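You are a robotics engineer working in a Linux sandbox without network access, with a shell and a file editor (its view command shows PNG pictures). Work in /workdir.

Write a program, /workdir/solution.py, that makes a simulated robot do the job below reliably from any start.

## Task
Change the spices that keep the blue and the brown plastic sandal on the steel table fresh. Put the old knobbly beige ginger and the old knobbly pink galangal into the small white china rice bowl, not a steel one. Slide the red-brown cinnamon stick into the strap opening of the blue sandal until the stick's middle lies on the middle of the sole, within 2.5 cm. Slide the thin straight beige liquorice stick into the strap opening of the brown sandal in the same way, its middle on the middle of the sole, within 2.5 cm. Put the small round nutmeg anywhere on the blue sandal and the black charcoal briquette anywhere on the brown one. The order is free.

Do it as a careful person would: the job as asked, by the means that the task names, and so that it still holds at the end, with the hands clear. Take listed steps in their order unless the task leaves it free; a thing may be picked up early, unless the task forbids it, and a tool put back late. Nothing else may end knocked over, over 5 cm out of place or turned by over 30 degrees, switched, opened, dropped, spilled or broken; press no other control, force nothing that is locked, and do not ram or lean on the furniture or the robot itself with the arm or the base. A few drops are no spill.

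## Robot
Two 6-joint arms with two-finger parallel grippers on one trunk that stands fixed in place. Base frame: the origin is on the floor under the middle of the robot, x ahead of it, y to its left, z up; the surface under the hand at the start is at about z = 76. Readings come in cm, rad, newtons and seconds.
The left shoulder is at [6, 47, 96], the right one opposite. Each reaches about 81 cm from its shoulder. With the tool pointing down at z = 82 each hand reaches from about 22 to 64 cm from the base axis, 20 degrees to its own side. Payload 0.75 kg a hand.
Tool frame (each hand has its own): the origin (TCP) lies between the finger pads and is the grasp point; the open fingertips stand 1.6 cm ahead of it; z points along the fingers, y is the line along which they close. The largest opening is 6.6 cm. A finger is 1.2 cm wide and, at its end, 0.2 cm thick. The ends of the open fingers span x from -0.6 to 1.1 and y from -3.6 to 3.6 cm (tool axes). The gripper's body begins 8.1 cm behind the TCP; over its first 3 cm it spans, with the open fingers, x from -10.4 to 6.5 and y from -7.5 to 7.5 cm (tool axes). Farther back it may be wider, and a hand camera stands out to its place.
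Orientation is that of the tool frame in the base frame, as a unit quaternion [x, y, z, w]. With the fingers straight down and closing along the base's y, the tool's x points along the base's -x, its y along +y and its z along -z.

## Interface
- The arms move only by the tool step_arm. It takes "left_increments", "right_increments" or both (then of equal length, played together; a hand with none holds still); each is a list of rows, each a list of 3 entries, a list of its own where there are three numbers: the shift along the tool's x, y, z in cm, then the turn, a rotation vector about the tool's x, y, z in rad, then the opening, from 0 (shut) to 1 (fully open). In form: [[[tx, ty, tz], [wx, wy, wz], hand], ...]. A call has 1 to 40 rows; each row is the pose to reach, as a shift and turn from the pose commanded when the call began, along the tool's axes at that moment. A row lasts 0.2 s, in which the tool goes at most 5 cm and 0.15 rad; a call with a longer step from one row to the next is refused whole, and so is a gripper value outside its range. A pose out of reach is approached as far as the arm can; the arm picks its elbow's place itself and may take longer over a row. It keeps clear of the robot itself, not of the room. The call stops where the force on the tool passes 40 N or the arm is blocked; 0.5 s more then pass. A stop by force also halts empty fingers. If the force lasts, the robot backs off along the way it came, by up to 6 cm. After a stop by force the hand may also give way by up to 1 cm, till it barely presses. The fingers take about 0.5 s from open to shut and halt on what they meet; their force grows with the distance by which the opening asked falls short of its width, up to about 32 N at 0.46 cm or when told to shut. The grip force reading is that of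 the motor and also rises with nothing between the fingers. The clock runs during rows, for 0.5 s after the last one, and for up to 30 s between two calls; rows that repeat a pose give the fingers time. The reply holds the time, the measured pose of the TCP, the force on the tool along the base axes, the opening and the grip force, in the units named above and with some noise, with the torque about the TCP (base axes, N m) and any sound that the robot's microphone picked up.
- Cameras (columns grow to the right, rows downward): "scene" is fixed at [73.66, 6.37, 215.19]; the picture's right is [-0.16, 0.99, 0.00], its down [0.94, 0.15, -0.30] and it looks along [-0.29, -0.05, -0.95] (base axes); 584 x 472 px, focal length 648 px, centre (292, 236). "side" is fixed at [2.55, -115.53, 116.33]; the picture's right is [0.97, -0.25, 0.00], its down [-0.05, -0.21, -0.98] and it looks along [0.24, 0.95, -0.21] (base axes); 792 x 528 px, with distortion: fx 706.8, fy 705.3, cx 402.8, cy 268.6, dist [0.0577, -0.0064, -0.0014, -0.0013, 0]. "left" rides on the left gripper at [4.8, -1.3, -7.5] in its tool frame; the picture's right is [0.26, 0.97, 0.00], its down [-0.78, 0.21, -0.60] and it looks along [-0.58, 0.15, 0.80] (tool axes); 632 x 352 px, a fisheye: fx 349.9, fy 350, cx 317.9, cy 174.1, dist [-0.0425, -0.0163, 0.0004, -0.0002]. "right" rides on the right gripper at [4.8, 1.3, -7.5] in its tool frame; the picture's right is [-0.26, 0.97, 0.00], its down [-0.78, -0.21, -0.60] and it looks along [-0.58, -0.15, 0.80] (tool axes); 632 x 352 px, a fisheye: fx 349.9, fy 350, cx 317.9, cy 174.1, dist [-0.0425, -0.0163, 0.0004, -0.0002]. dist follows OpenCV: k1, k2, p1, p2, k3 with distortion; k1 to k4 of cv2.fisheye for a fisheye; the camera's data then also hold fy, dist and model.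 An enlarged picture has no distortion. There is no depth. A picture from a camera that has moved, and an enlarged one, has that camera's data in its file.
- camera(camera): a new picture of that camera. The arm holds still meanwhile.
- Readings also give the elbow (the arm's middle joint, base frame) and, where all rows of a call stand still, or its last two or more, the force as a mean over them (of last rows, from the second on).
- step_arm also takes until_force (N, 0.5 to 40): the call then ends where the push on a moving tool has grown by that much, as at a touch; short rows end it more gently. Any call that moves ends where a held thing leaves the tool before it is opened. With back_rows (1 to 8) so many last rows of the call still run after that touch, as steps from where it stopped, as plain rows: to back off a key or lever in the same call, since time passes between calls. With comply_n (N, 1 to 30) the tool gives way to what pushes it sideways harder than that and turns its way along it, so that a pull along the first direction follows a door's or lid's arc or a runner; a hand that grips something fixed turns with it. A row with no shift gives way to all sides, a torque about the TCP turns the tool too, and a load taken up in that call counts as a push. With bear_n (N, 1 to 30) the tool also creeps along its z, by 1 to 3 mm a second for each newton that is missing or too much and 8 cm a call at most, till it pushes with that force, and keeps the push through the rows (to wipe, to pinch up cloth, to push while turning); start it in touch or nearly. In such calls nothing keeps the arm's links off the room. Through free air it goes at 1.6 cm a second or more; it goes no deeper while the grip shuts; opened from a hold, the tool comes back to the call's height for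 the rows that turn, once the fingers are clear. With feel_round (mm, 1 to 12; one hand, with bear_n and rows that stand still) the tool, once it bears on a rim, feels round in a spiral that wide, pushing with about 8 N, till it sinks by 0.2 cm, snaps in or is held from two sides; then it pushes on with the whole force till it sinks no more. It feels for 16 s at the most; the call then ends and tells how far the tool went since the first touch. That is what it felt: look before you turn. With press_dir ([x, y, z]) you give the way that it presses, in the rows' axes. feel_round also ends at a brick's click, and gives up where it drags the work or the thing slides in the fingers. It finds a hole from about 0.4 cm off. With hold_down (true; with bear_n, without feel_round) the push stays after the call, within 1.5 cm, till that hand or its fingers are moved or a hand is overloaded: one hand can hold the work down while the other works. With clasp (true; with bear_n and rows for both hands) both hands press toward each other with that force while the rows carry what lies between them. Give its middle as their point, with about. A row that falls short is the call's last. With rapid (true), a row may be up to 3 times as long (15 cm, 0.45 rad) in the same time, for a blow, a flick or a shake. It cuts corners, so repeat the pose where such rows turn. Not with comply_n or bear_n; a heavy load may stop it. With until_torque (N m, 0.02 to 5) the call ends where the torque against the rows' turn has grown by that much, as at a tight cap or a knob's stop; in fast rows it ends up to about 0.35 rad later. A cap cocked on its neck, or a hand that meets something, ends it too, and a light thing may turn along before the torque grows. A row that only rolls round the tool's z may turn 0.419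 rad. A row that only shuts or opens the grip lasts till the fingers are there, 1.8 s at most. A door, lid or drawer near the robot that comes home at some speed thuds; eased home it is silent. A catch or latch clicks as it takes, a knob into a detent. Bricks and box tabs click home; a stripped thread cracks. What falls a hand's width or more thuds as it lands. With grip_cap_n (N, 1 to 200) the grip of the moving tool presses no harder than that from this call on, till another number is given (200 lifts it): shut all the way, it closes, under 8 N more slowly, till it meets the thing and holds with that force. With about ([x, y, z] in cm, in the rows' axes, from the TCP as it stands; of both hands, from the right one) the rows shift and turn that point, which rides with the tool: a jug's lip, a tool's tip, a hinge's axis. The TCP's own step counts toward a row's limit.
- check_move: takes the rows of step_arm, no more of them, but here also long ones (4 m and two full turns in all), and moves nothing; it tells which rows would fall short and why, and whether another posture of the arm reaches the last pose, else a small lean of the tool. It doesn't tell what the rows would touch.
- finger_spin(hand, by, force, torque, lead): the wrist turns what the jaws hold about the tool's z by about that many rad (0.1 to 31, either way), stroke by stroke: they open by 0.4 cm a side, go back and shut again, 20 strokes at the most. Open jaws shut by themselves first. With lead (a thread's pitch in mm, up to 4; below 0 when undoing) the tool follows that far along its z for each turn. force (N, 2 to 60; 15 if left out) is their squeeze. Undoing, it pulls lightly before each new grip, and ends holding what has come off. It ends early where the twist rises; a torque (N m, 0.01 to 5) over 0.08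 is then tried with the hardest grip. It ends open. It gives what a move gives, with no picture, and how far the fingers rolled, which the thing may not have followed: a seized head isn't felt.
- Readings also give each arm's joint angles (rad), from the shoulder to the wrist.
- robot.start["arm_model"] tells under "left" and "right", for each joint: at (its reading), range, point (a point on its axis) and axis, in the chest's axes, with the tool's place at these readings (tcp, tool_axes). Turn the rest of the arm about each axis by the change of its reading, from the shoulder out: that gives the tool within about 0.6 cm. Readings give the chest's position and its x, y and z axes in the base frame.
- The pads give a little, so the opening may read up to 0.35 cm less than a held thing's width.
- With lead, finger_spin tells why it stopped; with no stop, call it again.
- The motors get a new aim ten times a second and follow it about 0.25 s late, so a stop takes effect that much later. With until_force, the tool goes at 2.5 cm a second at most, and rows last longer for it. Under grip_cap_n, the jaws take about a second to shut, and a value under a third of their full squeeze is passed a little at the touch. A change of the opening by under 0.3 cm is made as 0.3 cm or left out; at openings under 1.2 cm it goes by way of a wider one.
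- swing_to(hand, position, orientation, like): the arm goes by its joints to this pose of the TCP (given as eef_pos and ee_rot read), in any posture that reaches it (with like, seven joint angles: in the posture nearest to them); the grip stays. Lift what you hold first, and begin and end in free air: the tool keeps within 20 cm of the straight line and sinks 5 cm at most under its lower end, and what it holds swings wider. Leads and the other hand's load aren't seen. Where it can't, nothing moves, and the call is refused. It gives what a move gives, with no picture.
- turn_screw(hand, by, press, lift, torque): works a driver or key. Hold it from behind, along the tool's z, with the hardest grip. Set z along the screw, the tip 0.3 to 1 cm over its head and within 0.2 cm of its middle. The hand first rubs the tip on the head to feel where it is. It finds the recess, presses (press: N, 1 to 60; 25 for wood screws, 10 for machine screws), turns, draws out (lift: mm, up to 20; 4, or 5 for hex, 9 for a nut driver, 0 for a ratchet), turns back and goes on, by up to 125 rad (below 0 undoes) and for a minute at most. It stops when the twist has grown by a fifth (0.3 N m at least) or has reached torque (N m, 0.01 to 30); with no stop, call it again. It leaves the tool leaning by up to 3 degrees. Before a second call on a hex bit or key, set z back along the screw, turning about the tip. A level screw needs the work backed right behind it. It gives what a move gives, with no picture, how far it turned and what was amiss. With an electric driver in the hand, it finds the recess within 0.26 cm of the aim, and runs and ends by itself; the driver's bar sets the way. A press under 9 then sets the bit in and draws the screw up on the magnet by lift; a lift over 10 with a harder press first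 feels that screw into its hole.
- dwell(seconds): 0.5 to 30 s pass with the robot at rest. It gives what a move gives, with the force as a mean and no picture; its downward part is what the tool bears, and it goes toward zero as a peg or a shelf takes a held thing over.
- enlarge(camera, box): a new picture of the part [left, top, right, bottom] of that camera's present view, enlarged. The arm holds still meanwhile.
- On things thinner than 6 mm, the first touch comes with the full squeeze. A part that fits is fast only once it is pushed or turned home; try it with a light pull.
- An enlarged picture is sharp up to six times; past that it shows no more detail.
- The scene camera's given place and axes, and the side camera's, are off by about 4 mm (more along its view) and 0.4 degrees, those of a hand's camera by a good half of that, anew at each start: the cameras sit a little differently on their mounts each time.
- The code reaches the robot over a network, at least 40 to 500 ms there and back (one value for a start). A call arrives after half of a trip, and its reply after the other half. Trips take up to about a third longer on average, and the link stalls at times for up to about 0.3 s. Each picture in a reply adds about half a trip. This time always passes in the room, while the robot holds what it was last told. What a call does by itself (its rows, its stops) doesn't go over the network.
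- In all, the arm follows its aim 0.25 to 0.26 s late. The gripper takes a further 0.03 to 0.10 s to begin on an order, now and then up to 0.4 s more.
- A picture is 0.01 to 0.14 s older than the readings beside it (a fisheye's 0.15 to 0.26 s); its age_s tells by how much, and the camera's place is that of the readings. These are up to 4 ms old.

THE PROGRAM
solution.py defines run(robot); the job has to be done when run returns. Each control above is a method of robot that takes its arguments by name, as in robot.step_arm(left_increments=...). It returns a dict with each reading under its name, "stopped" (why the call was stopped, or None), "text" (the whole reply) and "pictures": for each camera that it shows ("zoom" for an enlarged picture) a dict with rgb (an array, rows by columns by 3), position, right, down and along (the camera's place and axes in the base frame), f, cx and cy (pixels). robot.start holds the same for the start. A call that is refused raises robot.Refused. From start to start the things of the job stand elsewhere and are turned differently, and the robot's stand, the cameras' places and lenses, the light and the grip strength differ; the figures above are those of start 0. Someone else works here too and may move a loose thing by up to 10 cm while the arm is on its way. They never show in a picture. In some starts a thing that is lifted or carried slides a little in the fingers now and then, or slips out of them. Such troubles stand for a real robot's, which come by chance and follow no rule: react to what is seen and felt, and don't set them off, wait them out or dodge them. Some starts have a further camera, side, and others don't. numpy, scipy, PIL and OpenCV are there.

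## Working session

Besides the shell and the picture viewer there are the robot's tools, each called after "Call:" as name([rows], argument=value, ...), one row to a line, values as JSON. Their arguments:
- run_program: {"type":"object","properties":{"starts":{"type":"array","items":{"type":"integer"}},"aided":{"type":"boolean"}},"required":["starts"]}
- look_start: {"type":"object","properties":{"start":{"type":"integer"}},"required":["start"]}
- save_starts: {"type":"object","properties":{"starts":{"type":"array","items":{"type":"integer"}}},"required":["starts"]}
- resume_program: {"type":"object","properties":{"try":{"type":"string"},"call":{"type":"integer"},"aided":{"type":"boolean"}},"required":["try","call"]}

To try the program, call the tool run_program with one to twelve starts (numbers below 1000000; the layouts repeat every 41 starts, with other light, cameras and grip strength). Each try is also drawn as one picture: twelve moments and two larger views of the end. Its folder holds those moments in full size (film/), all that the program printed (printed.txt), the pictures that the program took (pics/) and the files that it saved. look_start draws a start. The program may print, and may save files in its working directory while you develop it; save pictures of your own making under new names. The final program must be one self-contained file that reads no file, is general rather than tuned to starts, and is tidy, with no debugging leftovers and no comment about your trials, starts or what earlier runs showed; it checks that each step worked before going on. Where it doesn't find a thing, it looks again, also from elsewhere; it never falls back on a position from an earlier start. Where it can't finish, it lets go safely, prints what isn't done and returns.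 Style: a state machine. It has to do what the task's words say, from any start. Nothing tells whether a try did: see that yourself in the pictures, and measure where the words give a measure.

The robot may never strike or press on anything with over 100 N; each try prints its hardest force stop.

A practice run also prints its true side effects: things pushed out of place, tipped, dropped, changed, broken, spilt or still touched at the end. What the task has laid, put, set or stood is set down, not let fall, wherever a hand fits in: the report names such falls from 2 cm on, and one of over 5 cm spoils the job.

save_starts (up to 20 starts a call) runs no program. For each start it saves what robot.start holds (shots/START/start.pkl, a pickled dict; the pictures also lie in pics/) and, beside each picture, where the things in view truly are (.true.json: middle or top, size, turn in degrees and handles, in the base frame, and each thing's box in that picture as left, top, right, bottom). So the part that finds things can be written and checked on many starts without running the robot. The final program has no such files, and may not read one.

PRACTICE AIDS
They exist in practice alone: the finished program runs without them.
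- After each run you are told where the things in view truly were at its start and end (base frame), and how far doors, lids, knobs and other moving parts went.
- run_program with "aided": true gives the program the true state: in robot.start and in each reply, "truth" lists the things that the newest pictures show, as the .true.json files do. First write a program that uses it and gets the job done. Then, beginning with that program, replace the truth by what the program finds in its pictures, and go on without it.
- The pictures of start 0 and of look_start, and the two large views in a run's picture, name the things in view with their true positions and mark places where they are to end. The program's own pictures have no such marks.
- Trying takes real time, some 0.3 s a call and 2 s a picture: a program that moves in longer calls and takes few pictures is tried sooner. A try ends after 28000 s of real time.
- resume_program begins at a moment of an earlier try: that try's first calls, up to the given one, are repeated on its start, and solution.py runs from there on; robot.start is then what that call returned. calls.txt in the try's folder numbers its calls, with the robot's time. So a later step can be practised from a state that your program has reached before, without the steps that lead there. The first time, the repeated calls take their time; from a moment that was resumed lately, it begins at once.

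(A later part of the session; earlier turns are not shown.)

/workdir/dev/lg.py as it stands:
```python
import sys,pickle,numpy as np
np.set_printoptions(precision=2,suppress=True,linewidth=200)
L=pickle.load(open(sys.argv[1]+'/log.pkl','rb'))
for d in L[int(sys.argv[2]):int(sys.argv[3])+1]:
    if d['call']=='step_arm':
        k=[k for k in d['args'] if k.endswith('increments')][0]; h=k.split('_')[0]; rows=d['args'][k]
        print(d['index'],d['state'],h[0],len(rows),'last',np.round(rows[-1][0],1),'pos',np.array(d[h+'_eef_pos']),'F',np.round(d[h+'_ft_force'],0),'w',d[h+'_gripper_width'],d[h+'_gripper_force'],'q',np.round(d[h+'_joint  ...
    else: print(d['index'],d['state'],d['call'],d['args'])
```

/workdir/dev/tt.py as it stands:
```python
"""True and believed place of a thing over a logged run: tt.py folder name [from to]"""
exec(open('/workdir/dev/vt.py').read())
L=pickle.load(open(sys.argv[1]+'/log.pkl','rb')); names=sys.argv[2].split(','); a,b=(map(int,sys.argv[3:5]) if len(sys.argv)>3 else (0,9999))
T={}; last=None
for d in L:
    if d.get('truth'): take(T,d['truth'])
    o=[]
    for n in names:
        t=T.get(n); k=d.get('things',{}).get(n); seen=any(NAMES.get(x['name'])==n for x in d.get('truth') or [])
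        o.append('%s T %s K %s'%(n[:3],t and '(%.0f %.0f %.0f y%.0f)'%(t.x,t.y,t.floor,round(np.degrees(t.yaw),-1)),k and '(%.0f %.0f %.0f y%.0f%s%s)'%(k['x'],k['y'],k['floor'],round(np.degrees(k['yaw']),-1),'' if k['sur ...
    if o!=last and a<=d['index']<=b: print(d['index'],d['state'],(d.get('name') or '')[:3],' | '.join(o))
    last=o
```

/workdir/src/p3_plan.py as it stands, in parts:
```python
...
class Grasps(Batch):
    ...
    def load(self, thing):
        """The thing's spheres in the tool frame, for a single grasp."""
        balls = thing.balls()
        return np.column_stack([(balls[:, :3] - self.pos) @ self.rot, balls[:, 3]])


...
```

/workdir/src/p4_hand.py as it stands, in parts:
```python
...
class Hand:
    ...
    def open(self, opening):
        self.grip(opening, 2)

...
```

Call:
run_program(starts=[1235,1317,1318,1324,1326], aided=true)

```text
start 1235: the program ran to its end; ended at 461 s after 193 calls; force stops 0; side effects: none; picture: runs/035_start1235/film.png
truly, at the start (base frame, cm): ginger piece middle [44.9, -4.8, 78.8], turned 165.0 degrees; green-flowered rice bowl middle [33.3, 38.7, 78.8], turned 101.0 degrees; galangal piece middle [58.8, 25.4, 78.9], turned 105.0 degrees; cinnamon piece middle [37.5, -26.3, 76.5], turned -180.0 degrees; plastic sandal middle [51.9, -6.6, 79.0], turned -15.0 degrees; liquorice piece middle [31.4, 9.2, 76.5], turned 180.0 degrees; plastic sandal middle [61.1, 18.5, 79.0], turned -75.0 degrees; nutmeg middle [27.6, -8.4, 76.9], turned 79.0 degrees; charcoal briquette middle [33.7, 26.5, 80.5], turned -148.0 degrees; sugar cane press wheel middle [61.4, 30.0, 103.4], turned to 0.0 degrees (shut 0.0, open 360.0); sugar cane press upper roller middle [61.4, 43.0, 105.5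], turned to 0.0 degrees (shut 0.0, open 360.0); ice shaver spiked plate middle [58.4, -29.0, 106.5], turned to 0.0 degrees (shut 0.0, open 360.0); sugar cane press lower roller middle [61.4, 43.0, 96.8], turned to -0.0 degrees (shut 0.0, open 360.0); ice shaver clamp middle [58.4, -29.0, 119.4], slid to 0.0 (shut 0.0, open 8.5); glass mug middle [51.6, 43.0, 82.2], turned -180.0 degrees; green-flowered soup bowl middle [56.9, -29.0, 81.1], turned 90.0 degrees
truly, at the end (base frame, cm): ginger piece middle [34.6, 39.4, 79.2], turned -55.0 degrees; green-flowered rice bowl middle [33.3, 38.6, 78.8], turned 98.0 degrees; galangal piece middle [33.1, 38.1, 77.7], turned 134.0 degrees; cinnamon piece middle [52.3, -6.7, 78.3], turned 166.0 degrees; plastic sandal middle [51.9, -6.8, 79.0], turned -14.0 degrees; liquorice piece middle [62.3, 15.1, 78.3], turned -86.0 degrees; plastic sandal middle [62.0, 15.8, 79.0], turned -73.0 degrees; nutmeg middle [43.3, -4.5, 78.7], turned -133.0 degrees; charcoal briquette middle [62.4, 6.4, 82.3], turned -162.0 degrees; glass mug middle [51.6, 43.0, 82.2], turned -180.0 degrees; ice shaver wheel middle [58.4, -42.4, 116.0], turned to 0.0 degrees (shut 0.0, open 360.0); sugar cane press upper roller middle [61.4, 43.0, 105.5], turned to 0.0 degrees (shut 0.0, open 360.0); ice shaver spiked plate middle [58.4, -29.0, 106.5], turned to 0.0 degrees (shut 0.0, open 360.0); sugar cane press lower roller middle [61.4, 43.0, 96.8], turned to -0.0 degrees (shut 0.0, open 360.0); coconut half middle [49.4, -57.0, 78.5], turned 90.0 degrees; sugar cane press wheel middle [61.4, 30.0, 103.4], turned to 0.0 degrees (shut 0.0, open 360.0)
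truly, parts that move: sugar cane press wheel turns from 0 (shut) to 360 (open) degrees: 0 at the start, 0 to 0 on the way, 0 at the end; sugar cane press upper roller turns from 0 (shut) to 360 (open) degrees: 0 at the start, 0 to 0 on the way, 0 at the end; ice shaver spiked plate turns from 0 (shut) to 360 (open) degrees: 0 at the start, 0 to 0 on the way, 0 at the end; sugar cane press lower roller turns from 0 (shut) to 360 (open) degrees: -0 at the start, -0 to -0 on the way, -0 at the end; ice shaver clamp slides from 0 (shut) to 85 (open) mm: 0 at the start, 0 to 0 on the way, 0 at the end; ice shaver wheel turns from 0 (shut) to 360 (open) degrees: 0 at the start, 0 to 0 on the way, 0 at the end
all six things are in place

start 1317: the program ran to its end; ended at 463 s after 193 calls; force stops 0; side effects: none; picture: runs/035_start1317/film.png
truly, at the start (base frame, cm): ginger piece middle [44.9, -4.7, 78.8], turned 166.0 degrees; green-flowered rice bowl middle [33.3, 38.7, 78.8], turned 101.0 degrees; galangal piece middle [58.8, 25.4, 78.9], turned 106.0 degrees; cinnamon piece middle [37.5, -26.3, 76.5], turned -180.0 degrees; plastic sandal middle [51.9, -6.5, 79.0], turned -14.0 degrees; liquorice piece middle [31.4, 9.2, 76.5], turned -180.0 degrees; plastic sandal middle [61.1, 18.5, 79.0], turned -74.0 degrees; nutmeg middle [27.6, -8.4, 76.9], turned 79.0 degrees; charcoal briquette middle [33.7, 26.5, 80.5], turned -148.0 degrees; sugar cane press wheel middle [61.4, 30.1, 103.4], turned to 0.0 degrees (shut 0.0, open 360.0); ice shaver spiked plate middle [58.4, -29.0, 106.5], turned to 0.0 degrees (shut 0.0, open 360.0); green-flowered soup bowl middle [56.9, -29.0, 81.1], turned 90.0 degrees; ice shaver clamp middle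 [58.4, -29.0, 119.4], slid to 0.0 (shut 0.0, open 8.5); sugar cane press upper roller middle [61.4, 43.0, 105.5], turned to 0.0 degrees (shut 0.0, open 360.0); sugar cane press lower roller middle [61.4, 43.0, 96.8], turned to -0.0 degrees (shut 0.0, open 360.0); glass mug middle [51.6, 43.0, 82.2], turned -180.0 degrees
truly, at the end (base frame, cm): ginger piece middle [34.8, 38.8, 79.1], turned -91.0 degrees; green-flowered rice bowl middle [33.3, 38.7, 78.8], turned 101.0 degrees; galangal piece middle [32.8, 38.7, 77.6], turned 103.0 degrees; cinnamon piece middle [52.0, -6.4, 78.3], turned 165.0 degrees; plastic sandal middle [51.9, -6.8, 79.0], turned -14.0 degrees; liquorice piece middle [62.3, 14.8, 78.3], turned -84.0 degrees; plastic sandal middle [62.3, 14.9, 79.0], turned -73.0 degrees; nutmeg middle [43.7, -4.6, 78.7], turned -130.0 degrees; charcoal briquette middle [64.2, 5.2, 82.3], turned 138.0 degrees; glass mug middle [51.6, 43.0, 82.2], turned -180.0 degrees; sugar cane press upper roller middle [61.4, 43.0, 105.5], turned to 0.0 degrees (shut 0.0, open 360.0); ice shaver wheel middle [58.4, -42.4, 116.0], turned to 0.0 degrees (shut 0.0, open 360.0); sugar cane press lower roller middle [61.4, 43.0, 96.8], turned to -0.0 degrees (shut 0.0, open 360.0); ice shaver spiked plate middle [58.4, -29.0, 106.5], turned to 0.0 degrees (shut 0.0, open 360.0); coconut half middle [49.4, -57.0, 78.5], turned 90.0 degrees; sugar cane press wheel middle [61.4, 30.1, 103.4], turned to 0.0 degrees (shut 0.0, open 360.0)
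truly, parts that move: sugar cane press wheel turns from 0 (shut) to 360 (open) degrees: 0 at the start, 0 to 0 on the way, 0 at the end; ice shaver spiked plate turns from 0 (shut) to 360 (open) degrees: 0 at the start, 0 to 0 on the way, 0 at the end; ice shaver clamp slides from 0 (shut) to 85 (open) mm: 0 at the start, 0 to 0 on the way, 0 at the end; sugar cane press upper roller turns from 0 (shut) to 360 (open) degrees: 0 at the start, 0 to 0 on the way, 0 at the end; sugar cane press lower roller turns from 0 (shut) to 360 (open) degrees: -0 at the start, -0 to -0 on the way, -0 at the end; ice shaver wheel turns from 0 (shut) to 360 (open) degrees: 0 at the start, 0 to 0 on the way, 0 at the end
all six things are in place

start 1318: the program ran to its end; ended at 517 s after 218 calls; force stops 0; side effects: none; picture: runs/035_start1318/film.png
truly, at the start (base frame, cm): ginger piece middle [54.7, -11.5, 78.8], turned -131.0 degrees; green-flowered rice bowl middle [36.1, 39.1, 78.8], turned -137.0 degrees; galangal piece middle [65.8, 15.1, 78.9], turned 4.0 degrees; cinnamon piece middle [32.9, -12.6, 76.5], turned -180.0 degrees; plastic sandal middle [59.5, -6.0, 79.0], turned 49.0 degrees; liquorice piece middle [33.3, 1.1, 76.5], turned 180.0 degrees; plastic sandal middle [58.6, 14.3, 79.0], turned -176.0 degrees; nutmeg middle [34.9, -5.9, 76.9], turned -71.0 degrees; charcoal briquette middle [37.3, 19.1, 80.5], turned -161.0 degrees; ice shaver spiked plate middle [58.4, -29.0, 106.5], turned to 0.0 degrees (shut 0.0, open 360.0); sugar cane press wheel middle [61.4, 30.0, 103.4], turned to 0.0 degrees (shut 0.0, open 360.0); ice shaver clamp middle [58.4, -29.0, 119.4], slid to 0.0 (shut 0.0, open 8.5); green-flowered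 soup bowl middle [56.9, -29.0, 81.1], turned 90.0 degrees; sugar cane press upper roller middle [61.4, 43.0, 105.5], turned to 0.0 degrees (shut 0.0, open 360.0); sugar cane press lower roller middle [61.4, 43.0, 96.8], turned to -0.0 degrees (shut 0.0, open 360.0); glass mug middle [51.6, 43.0, 82.2], turned -180.0 degrees
truly, at the end (base frame, cm): ginger piece middle [37.2, 39.7, 79.6], turned 97.0 degrees; green-flowered rice bowl middle [36.1, 39.1, 78.8], turned -137.0 degrees; galangal piece middle [35.9, 38.9, 77.8], turned 57.0 degrees; cinnamon piece middle [59.7, -5.4, 78.3], turned 51.0 degrees; plastic sandal middle [59.3, -5.7, 79.0], turned 49.0 degrees; liquorice piece middle [59.5, 14.0, 78.3], turned -180.0 degrees; plastic sandal middle [58.6, 14.3, 79.0], turned -176.0 degrees; nutmeg middle [54.0, -12.0, 78.7], turned -173.0 degrees; charcoal briquette middle [66.1, 15.0, 82.3], turned 135.0 degrees; glass mug middle [51.6, 43.0, 82.2], turned -180.0 degrees; ice shaver wheel middle [58.4, -42.4, 116.0], turned to 0.0 degrees (shut 0.0, open 360.0); ice shaver spiked plate middle [58.4, -29.0, 106.5], turned to 0.0 degrees (shut 0.0, open 360.0); coconut half middle [49.4, -57.0, 78.5], turned 90.0 degrees; sugar cane press wheel middle [61.4, 30.0, 103.4], turned to 0.0 degrees (shut 0.0, open 360.0); ice shaver clamp middle [58.4, -29.0, 119.4], slid to 0.0 (shut 0.0, open 8.5); green-flowered soup bowl middle [56.9, -29.0, 81.1], turned 90.0 degrees
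truly, parts that move: ice shaver spiked plate turns from 0 (shut) to 360 (open) degrees: 0 at the start, 0 to 0 on the way, 0 at the end; sugar cane press wheel turns from 0 (shut) to 360 (open) degrees: 0 at the start, 0 to 0 on the way, 0 at the end; ice shaver clamp slides from 0 (shut) to 85 (open) mm: 0 at the start, 0 to 0 on the way, 0 at the end; sugar cane press upper roller turns from 0 (shut) to 360 (open) degrees: 0 at the start, 0 to 0 on the way, 0 at the end; sugar cane press lower roller turns from 0 (shut) to 360 (open) degrees: -0 at the start, -0 to -0 on the way, -0 at the end; ice shaver wheel turns from 0 (shut) to 360 (open) degrees: 0 at the start, 0 to 0 on the way, 0 at the end
all six things are in place

start 1324: the program ran to its end; ended at 488 s after 197 calls; force stops 0; side effects: none; picture: runs/035_start1324/film.png
truly, at the start (base frame, cm): ginger piece middle [50.3, -6.3, 78.8], turned -178.0 degrees; green-flowered rice bowl middle [36.7, 28.5, 78.8], turned -68.0 degrees; galangal piece middle [67.4, 15.9, 78.9], turned 14.0 degrees; cinnamon piece middle [40.7, -22.5, 76.5], turned -180.0 degrees; plastic sandal middle [57.6, -6.1, 79.0], turned 2.0 degrees; liquorice piece middle [30.5, 4.9, 76.5], turned -180.0 degrees; plastic sandal middle [60.5, 13.9, 79.0], turned -166.0 degrees; nutmeg middle [35.7, -6.1, 76.9], turned 0.0 degrees; charcoal briquette middle [49.7, 28.3, 80.5], turned 100.0 degrees; sugar cane press wheel middle [61.4, 30.1, 103.4], turned to 0.1 degrees (shut 0.0, open 360.0); ice shaver spiked plate middle [58.4, -29.0, 106.5], turned to 0.0 degrees (shut 0.0, open 360.0); glass mug middle [51.6, 43.0, 82.2], turned -180.0 degrees; ice shaver clamp middle [58.4, -29.0, 119.4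], slid to 0.0 (shut 0.0, open 8.5); sugar cane press lower roller middle [61.4, 43.0, 96.8], turned to 0.1 degrees (shut 0.0, open 360.0); sugar cane press upper roller middle [61.4, 43.0, 105.5], turned to -0.1 degrees (shut 0.0, open 360.0); green-flowered soup bowl middle [56.9, -29.0, 81.1], turned 90.0 degrees
truly, at the end (base frame, cm): ginger piece middle [34.9, 28.1, 78.9], turned -76.0 degrees; green-flowered rice bowl middle [36.7, 28.5, 78.8], turned -68.0 degrees; galangal piece middle [36.7, 28.3, 77.7], turned 112.0 degrees; cinnamon piece middle [58.1, -5.8, 78.3], turned 180.0 degrees; plastic sandal middle [57.5, -5.9, 79.0], turned 1.0 degrees; liquorice piece middle [59.8, 13.6, 78.3], turned 18.0 degrees; plastic sandal middle [59.4, 13.6, 79.0], turned -166.0 degrees; nutmeg middle [48.6, -5.9, 78.7], turned -3.0 degrees; charcoal briquette middle [67.3, 16.0, 82.3], turned 56.0 degrees; glass mug middle [51.6, 43.0, 82.2], turned -180.0 degrees; ice shaver wheel middle [58.4, -42.4, 116.0], turned to 0.0 degrees (shut 0.0, open 360.0); ice shaver spiked plate middle [58.4, -29.0, 106.5], turned to 0.0 degrees (shut 0.0, open 360.0); coconut half middle [49.4, -57.0, 78.5], turned 90.0 degrees; sugar cane press wheel middle [61.4, 30.1, 103.4], turned to 0.1 degrees (shut 0.0, open 360.0); ice shaver clamp middle [58.4, -29.0, 119.4], slid to 0.0 (shut 0.0, open 8.5); green-flowered soup bowl middle [56.9, -29.0, 81.1], turned 90.0 degrees
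truly, parts that move: sugar cane press wheel turns from 0 (shut) to 360 (open) degrees: 0.1 at the start, 0.1 to 0.1 on the way, 0.1 at the end; ice shaver spiked plate turns from 0 (shut) to 360 (open) degrees: 0 at the start, 0 to 0 on the way, 0 at the end; ice shaver clamp slides from 0 (shut) to 85 (open) mm: 0 at the start, 0 to 0 on the way, 0 at the end; sugar cane press lower roller turns from 0 (shut) to 360 (open) degrees: 0.1 at the start, 0.1 to 0.1 on the way, 0.1 at the end; sugar cane press upper roller turns from 0 (shut) to 360 (open) degrees: -0.1 at the start, -0.1 to -0.1 on the way, -0.1 at the end; ice shaver wheel turns from 0 (shut) to 360 (open) degrees: 0 at the start, 0 to 0 on the way, 0 at the end
all six things are in place

start 1326: the simulator could not run this start; take another
```

```bash
cd /workdir; cat dev/sm.py | head -30; python3 dev/sm.py runs/035_*; grep -n "SHOVE\|MAKE" runs/035_start1324/states.txt runs/035_start1318/states.txt runs/035_start1235/states.txt
```

```text
"""Short account of recorded runs: sm.py folder..."""
exec(open('/workdir/dev/vt.py').read())
AB={'START':'','SURVEY':'s','CALIBRATE':'cal','SEARCH':'SEARCH','CHOOSE':'','APPROACH':'a','AIM':'i','GRASP':'g','CARRY':'c','CHECK_GOAL':'k','RELOCATE':'RELOC','PLACE':'p','CONFIRM':'','PUT_BACK':'BACK','LET_GO':'LETGO','WITHDRAW':'','SHOVE':'SHOVE','MAKE_REACHABLE':'REACH'}
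for f in sys.argv[1:]:
    L=pickle.load(open(f+'/log.pkl','rb')); out=''
    for l in open(f+'/states.txt'):
        w=l.split()
        if '->' not in l or not w[0].isdigit(): continue
        a,b=w[3].split('->')
        if a=='CHOOSE': out+=' | %s %s%s%s '%(w[0],w[4][:3],(':'+w[5]+w[-3]) if b=='APPROACH' else ':'+b,'*' if w[-1]=='True' else '')
        out+=AB.get(a,a)+('!' if b=='None' else '')
    print(f.split('/')[-1],out)
    if not L[0].get('truth'): continue
    T={}; take(T,L[0]['truth']); P=dict(T); o=''
    for d in L[1:]:
        if d.get('truth'):
            take(T,d['truth'])
            for n,t in T.items():
                m=norm(t.xy-P[n].xy)
                if n!=d.get('name') and m>.5 or n in SANDALS+('bowl',) and m>.5: o+=' [%d %s %s %s %.1f]'%(d['index'],d['state'][:5],(d['name'] or '')[:3],n[:3],m)
                if m>.5: P[n]=t
    K={n:Thing(**t) for n,t in L[-1]['things'].items()}
    print('    moved:',o); print('    sticks',[T[GOAL[n]].to_local(T[n].xy).round(1).tolist() for n in STICKS],'belief',[K[GOAL[n]].to_local(K[n].xy).round(1).tolist() for n in STICKS if n in K and GOAL[n] in K],'on sole',[round(float(sole_gap(T[GOAL[n]],*T[n].xy)),1) for n in('nutmeg','charcoal')],'bowl',[round(float(norm(T[n].xy-T['bowl'].xy)),1) for n in ROOTS])
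035_start1235 scals | 20 gal:MAKE_REACHABLE REACHaiSHOVEs | 33 gal:MAKE_REACHABLE REACHaigckps | 58 gin:l1.7 aigckRELOCckps | 89 liq:l3.8 aigckps | 117 cin:r0.4 aigckps | 142 nut:r0.2 aigckps | 168 cha:l7.2 aigckps | 193 cha:FINISHED 
    moved:  [28 SHOVE bro gal 3.1] [28 SHOVE bro bro 3.2]
    sticks [[0.8, 0.1], [0.4, 0.2]] belief [[0.8, 0.1], [0.9, 0.2]] on sole [-3.6, -1.9] bowl [0.5, 1.5]
035_start1317 scals | 19 gal:MAKE_REACHABLE REACHaiSHOVEs | 30 gal:l7.9 aigckps | 56 gin:l1.7 aigckps | 81 liq:l3.4 aigckps | 110 cin:r0.5 aigckps | 136 nut:r0.4 aigckps | 165 cha:l7.1 aigckps | 193 cha:FINISHED 
    moved:  [26 SHOVE bro gal 3.7] [26 SHOVE bro bro 3.8]
    sticks [[0.1, -0.0], [0.0, 0.4]] belief [[0.1, -0.1], [0.2, 0.3]] on sole [-3.6, -2.9] bowl [0.5, 1.5]
035_start1318 scals | 19 gal:l8.8 aigckps | 47 gin:r6.2* aigckps | 72 gin:l1.9 aigckps | 98 liq:l6.2 aigckps | 125 cin:r0.4 aigckps | 160 nut:r0.0 aigckps | 188 cha:l1.5 aigckps | 218 cha:FINISHED 
    moved: 
    sticks [[-0.9, 0.4], [0.5, -0.1]] belief [[-0.3, 0.7], [0.5, -0.1]] on sole [-3.7, -3.7] bowl [0.3, 1.3]
035_start1324 scals | 18 gal:MAKE_REACHABLE REACHaiSHOVEs | 31 gal:MAKE_REACHABLE REACHaigckps | 56 gin:l2.9 aigckps | 83 liq:l7.8 aigckps | 113 cin:r0.7 aigckps | 138 nut:r0.0 aigckps | 166 cha:l2.2 aigckps | 197 cha:FINISHED 
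    moved:  [27 SHOVE bro gal 1.0] [27 SHOVE bro bro 1.2]
    sticks [[-0.4, 0.1], [0.6, 0.1]] belief [[-0.4, -0.1], [0.8, 0.1]] on sole [-3.6, -3.4] bowl [0.2, 1.8]
runs/035_start1324/states.txt:5:18 t56 cpu2.0 CHOOSE->MAKE_REACHABLE galangal r [ 24.2 -42.9 103.1] w6.60
runs/035_start1324/states.txt:6:18 t56 cpu4.5 MAKE_REACHABLE->APPROACH brown sandal l [ 24.   42.7 102.9] w6.60
runs/035_start1324/states.txt:8:22 t70 cpu0.7 AIM->SHOVE brown sandal l [61.1 15.  86.5] w4.00
runs/035_start1324/states.txt:9:28 t89 cpu0.0 SHOVE->WITHDRAW brown sandal l [58.2 13.4 87.1] w4.00
runs/035_start1324/states.txt:12:31 t96 cpu1.8 CHOOSE->MAKE_REACHABLE galangal l [ 24.1  42.9 102.9] w4.00
runs/035_start1324/states.txt:13:31 t96 cpu7.2 MAKE_REACHABLE->APPROACH galangal l [ 24.1  42.9 102.9] w4.00
runs/035_start1235/states.txt:5:20 t57 cpu1.9 CHOOSE->MAKE_REACHABLE galangal r [ 24.1 -43.  103. ] w6.61
runs/035_start1235/states.txt:6:20 t57 cpu6.2 MAKE_REACHABLE->APPROACH brown sandal l [ 24.  43. 103.] w6.61
runs/035_start1235/states.txt:8:24 t73 cpu0.8 AIM->SHOVE brown sandal l [57.5 19.3 85.7] w1.34
runs/035_start1235/states.txt:9:29 t88 cpu0.0 SHOVE->WITHDRAW brown sandal l [58.3 16.6 86.1] w1.34
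runs/035_start1235/states.txt:12:33 t95 cpu2.2 CHOOSE->MAKE_REACHABLE galangal l [ 23.9  43.1 102.8] w1.34
runs/035_start1235/states.txt:13:33 t95 cpu0.1 MAKE_REACHABLE->APPROACH galangal l [ 23.9  43.1 102.8] w1.34
```

```bash
cd /workdir; python3 dev/tt.py runs/035_start1235 charcoal 168 193; python3 dev/lg.py runs/035_start1235 168 193 | cut -c1-170
```

```text
172 GRASP cha cha T (34 26 76 y-150) K (34 27 76 y0)
177 GRASP cha cha T (34 27 76 y-150) K (34 27 76 y0)
178 GRASP cha cha T (30 27 80 y-150) K (34 27 76 y0)
179 CARRY cha cha T (61 6 82 y-160) K (34 27 76 y0)
182 PLACE cha cha T (64 6 78 y-160) K (34 27 76 y0)
185 PLACE cha cha T (64 6 77 y-160) K (34 27 76 y0)
188 PLACE cha cha T (62 6 78 y-160) K (34 27 76 y0)
189 PLACE cha cha T (62 6 78 y-160) K (65 6 78 y-10 ?)
168 SURVEY camera {'camera': 'scene'}
169 APPROACH l 27 last [  8.  -13.1  16.2] pos [30.38 27.94 87.68] F [ 0. -4.  6.] w 6.61 0.1 q [ 1.12 -0.01  2.58 -1.4   0.77  2.29] 
170 AIM camera {'camera': 'left'}
171 AIM camera {'camera': 'scene'}
172 GRASP l 12 last [0.  0.6 5.4] pos [34.34 28.89 83.73] F [-1.  2.  6.] w 6.61 0.1 q [ 0.97  0.19  2.55 -1.72  0.72  2.55] 
173 GRASP l 4 last [-1.  -0.8 -0.6] pos [34.22 28.62 83.84] F [ -0.   4. -10.] w 6.61 0.1 q [ 0.98  0.19  2.55 -1.72  0.72  2.54] 
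174 GRASP l 2 last [-0.1 -0.1 -0.1] pos [34.23 28.51 83.93] F [ 0.  4. -9.] w 6.61 0.0 q [ 0.98  0.19  2.55 -1.72  0.73  2.55] 
175 GRASP l 4 last [0.8 0.4 0.8] pos [34.53 28.59 83.79] F [-6.  5.  6.] w 6.61 0.0 q [ 0.97  0.2   2.54 -1.74  0.73  2.57] 
176 GRASP l 3 last [ 0.6  0.1 -0.1] pos [34.38 28.35 83.51] F [ 4. -2.  6.] w 6.61 0.0 q [ 0.98  0.21  2.54 -1.76  0.73  2.59] 
177 GRASP l 4 last [0. 0. 0.] pos [34.32 28.37 83.44] F [-1. -3.  1.] w 3.84 16.6 q [ 0.98  0.21  2.54 -1.76  0.73  2.58] 
178 GRASP l 14 last [-1.4  0.2 -5.8] pos [30.77 28.33 87.63] F [  7. -10.  -8.] w 3.84 16.3 q [ 1.11 -0.01  2.59 -1.43  0.78  2.32] 
179 CARRY l 28 last [-23.8 -21.5  19.9] pos [61.59  7.64 89.28] F [ 22. -18.  -5.] w 3.84 16.1 q [ 0.71  0.82  1.08 -0.65  0.56  0.87] 
180 CHECK_GOAL camera {'camera': 'left'}
181 CHECK_GOAL camera {'camera': 'scene'}
182 PLACE l 15 last [3.4 1.5 7.4] pos [65.33  7.56 85.17] F [ 0. -1.  5.] w 3.81 16.1 q [ 0.67  1.01  0.84 -0.57  0.57  0.76] 
183 PLACE l 3 last [-0.8 -0.9 -0.7] pos [65.25  7.09 85.62] F [1. 0. 3.] w 3.81 15.6 q [ 0.68  1.01  0.83 -0.58  0.57  0.78] 
184 PLACE l 5 last [1.  0.8 0.8] pos [65.29  7.18 85.14] F [ 2. -4.  5.] w 3.81 16.2 q [ 0.67  1.01  0.84 -0.58  0.56  0.78] 
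185 PLACE l 3 last [ 0.5 -0.5 -0. ] pos [65.28  7.25 85.  ] F [-4.  4.  4.] w 3.81 15.8 q [ 0.67  1.01  0.85 -0.6   0.56  0.79] 
186 PLACE l 2 last [-0.  -0.1  0.1] pos [65.19  7.22 84.95] F [-12.   9.   7.] w 3.81 15.9 q [ 0.68  1.01  0.85 -0.59  0.56  0.79] 
187 PLACE l 4 last [-1.2  0.  -0.9] pos [65.13  7.22 84.98] F [ 6. -3.  0.] w 3.81 16.0 q [ 0.68  1.01  0.84 -0.58  0.57  0.78] 
188 PLACE l 2 last [0. 0. 0.] pos [65.17  7.14 85.02] F [ 14. -12.   0.] w 5.01 0.1 q [ 0.68  1.01  0.84 -0.58  0.56  0.78] 
189 PLACE l 18 last [-2.8 -0.2 -6.8] pos [61.96  7.91 89.94] F [ 21. -19.  -4.] w 5.01 0.1 q [ 0.7   0.8   1.09 -0.67  0.54  0.88] 
190 CONFIRM camera {'camera': 'left'}
191 WITHDRAW l 30 last [ 20.5  23.  -42.5] pos [ 24.07  42.67 102.9 ] F [ 7. -3.  7.] w 5.01 0.0 q [ 0.16 -0.57  2.2   0.07  1.53  1.15] 
192 WITHDRAW swing_to {'hand': 'left', 'position': [24.11994251913027, 42.61464891573348, 103.2213412462331], 'like': [0.16443761093064235, -0.5786490830495016, 0.0, 2.18
193 SURVEY camera {'camera': 'scene'}
```

```bash
cd /workdir; python3 - <<'E'
import pickle
for r,a in(('035_start1235',176),('035_start1317',176)):
  L=pickle.load(open('/workdir/runs/%s/log.pkl'%r,'rb'))
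  for d in L[a:192]:
    for t in d.get('truth') or []:
        if t['name'].startswith('charc') and d['call']=='step_arm': print(d['index'],d['state'],t['centre'],t['tilt'],t['foot_top_z'],d['left_eef_pos'])
  print(L[-1]['offsets']['left'].round(3))
E
```

```text
176 GRASP [33.7, 26.5, 80.5] 0 [76.0, 85.0] [34.38, 28.35, 83.51]
177 GRASP [33.7, 26.6, 80.5] 0 [76.0, 85.0] [34.32, 28.37, 83.44]
178 GRASP [30.3, 26.7, 84.9] 1 [80.4, 89.5] [30.77, 28.33, 87.63]
179 CARRY [60.8, 6.3, 86.6] 1 [82.1, 91.1] [61.59, 7.64, 89.28]
182 PLACE [64.0, 6.4, 82.6] 18 [77.5, 87.7] [65.33, 7.56, 85.17]
183 PLACE [63.9, 5.9, 83.1] 18 [78.0, 88.1] [65.25, 7.09, 85.62]
184 PLACE [63.9, 6.0, 82.6] 18 [77.5, 87.7] [65.29, 7.18, 85.14]
185 PLACE [63.9, 6.1, 82.5] 18 [77.4, 87.6] [65.28, 7.25, 85.0]
186 PLACE [63.8, 6.1, 82.4] 18 [77.3, 87.5] [65.19, 7.22, 84.95]
187 PLACE [63.8, 6.0, 82.5] 18 [77.4, 87.6] [65.13, 7.22, 84.98]
188 PLACE [62.1, 6.4, 82.4] 3 [77.8, 87.0] [65.17, 7.14, 85.02]
189 PLACE [62.4, 6.4, 82.3] 0 [77.8, 86.8] [61.96, 7.91, 89.94]
191 WITHDRAW [62.4, 6.4, 82.3] 0 [77.8, 86.8] [24.07, 42.67, 102.9]
[ 0.011  0.001 -0.001 -0.063 -0.01   0.074 -0.332 -0.649  0.016]
178 PLACE [63.7, 5.2, 82.5] 2 [77.9, 87.1] [64.5, 6.43, 84.95]
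179 PLACE [64.1, 5.2, 83.6] 3 [79.0, 88.2] [64.79, 6.45, 86.09]
180 PLACE [64.1, 4.9, 83.7] 2 [79.1, 88.3] [64.79, 6.21, 86.12]
181 PLACE [63.9, 5.3, 82.6] 3 [78.0, 87.2] [64.6, 6.54, 85.03]
182 PLACE [64.1, 5.1, 82.9] 3 [78.3, 87.5] [64.8, 6.43, 85.38]
183 PLACE [64.1, 5.0, 83.0] 2 [78.4, 87.6] [64.82, 6.3, 85.43]
184 PLACE [64.1, 5.1, 82.9] 2 [78.3, 87.5] [64.81, 6.39, 85.36]
185 PLACE [64.2, 5.2, 82.3] 0 [77.8, 86.8] [64.72, 6.31, 85.32]
186 PLACE [64.2, 5.2, 82.3] 0 [77.8, 86.8] [61.61, 7.33, 90.18]
188 WITHDRAW [64.2, 5.2, 82.3] 0 [77.8, 86.8] [24.33, 42.22, 103.03]
[ 0.003  0.001  0.    -0.06   0.008  0.087 -0.194 -0.46  -0.007]
```

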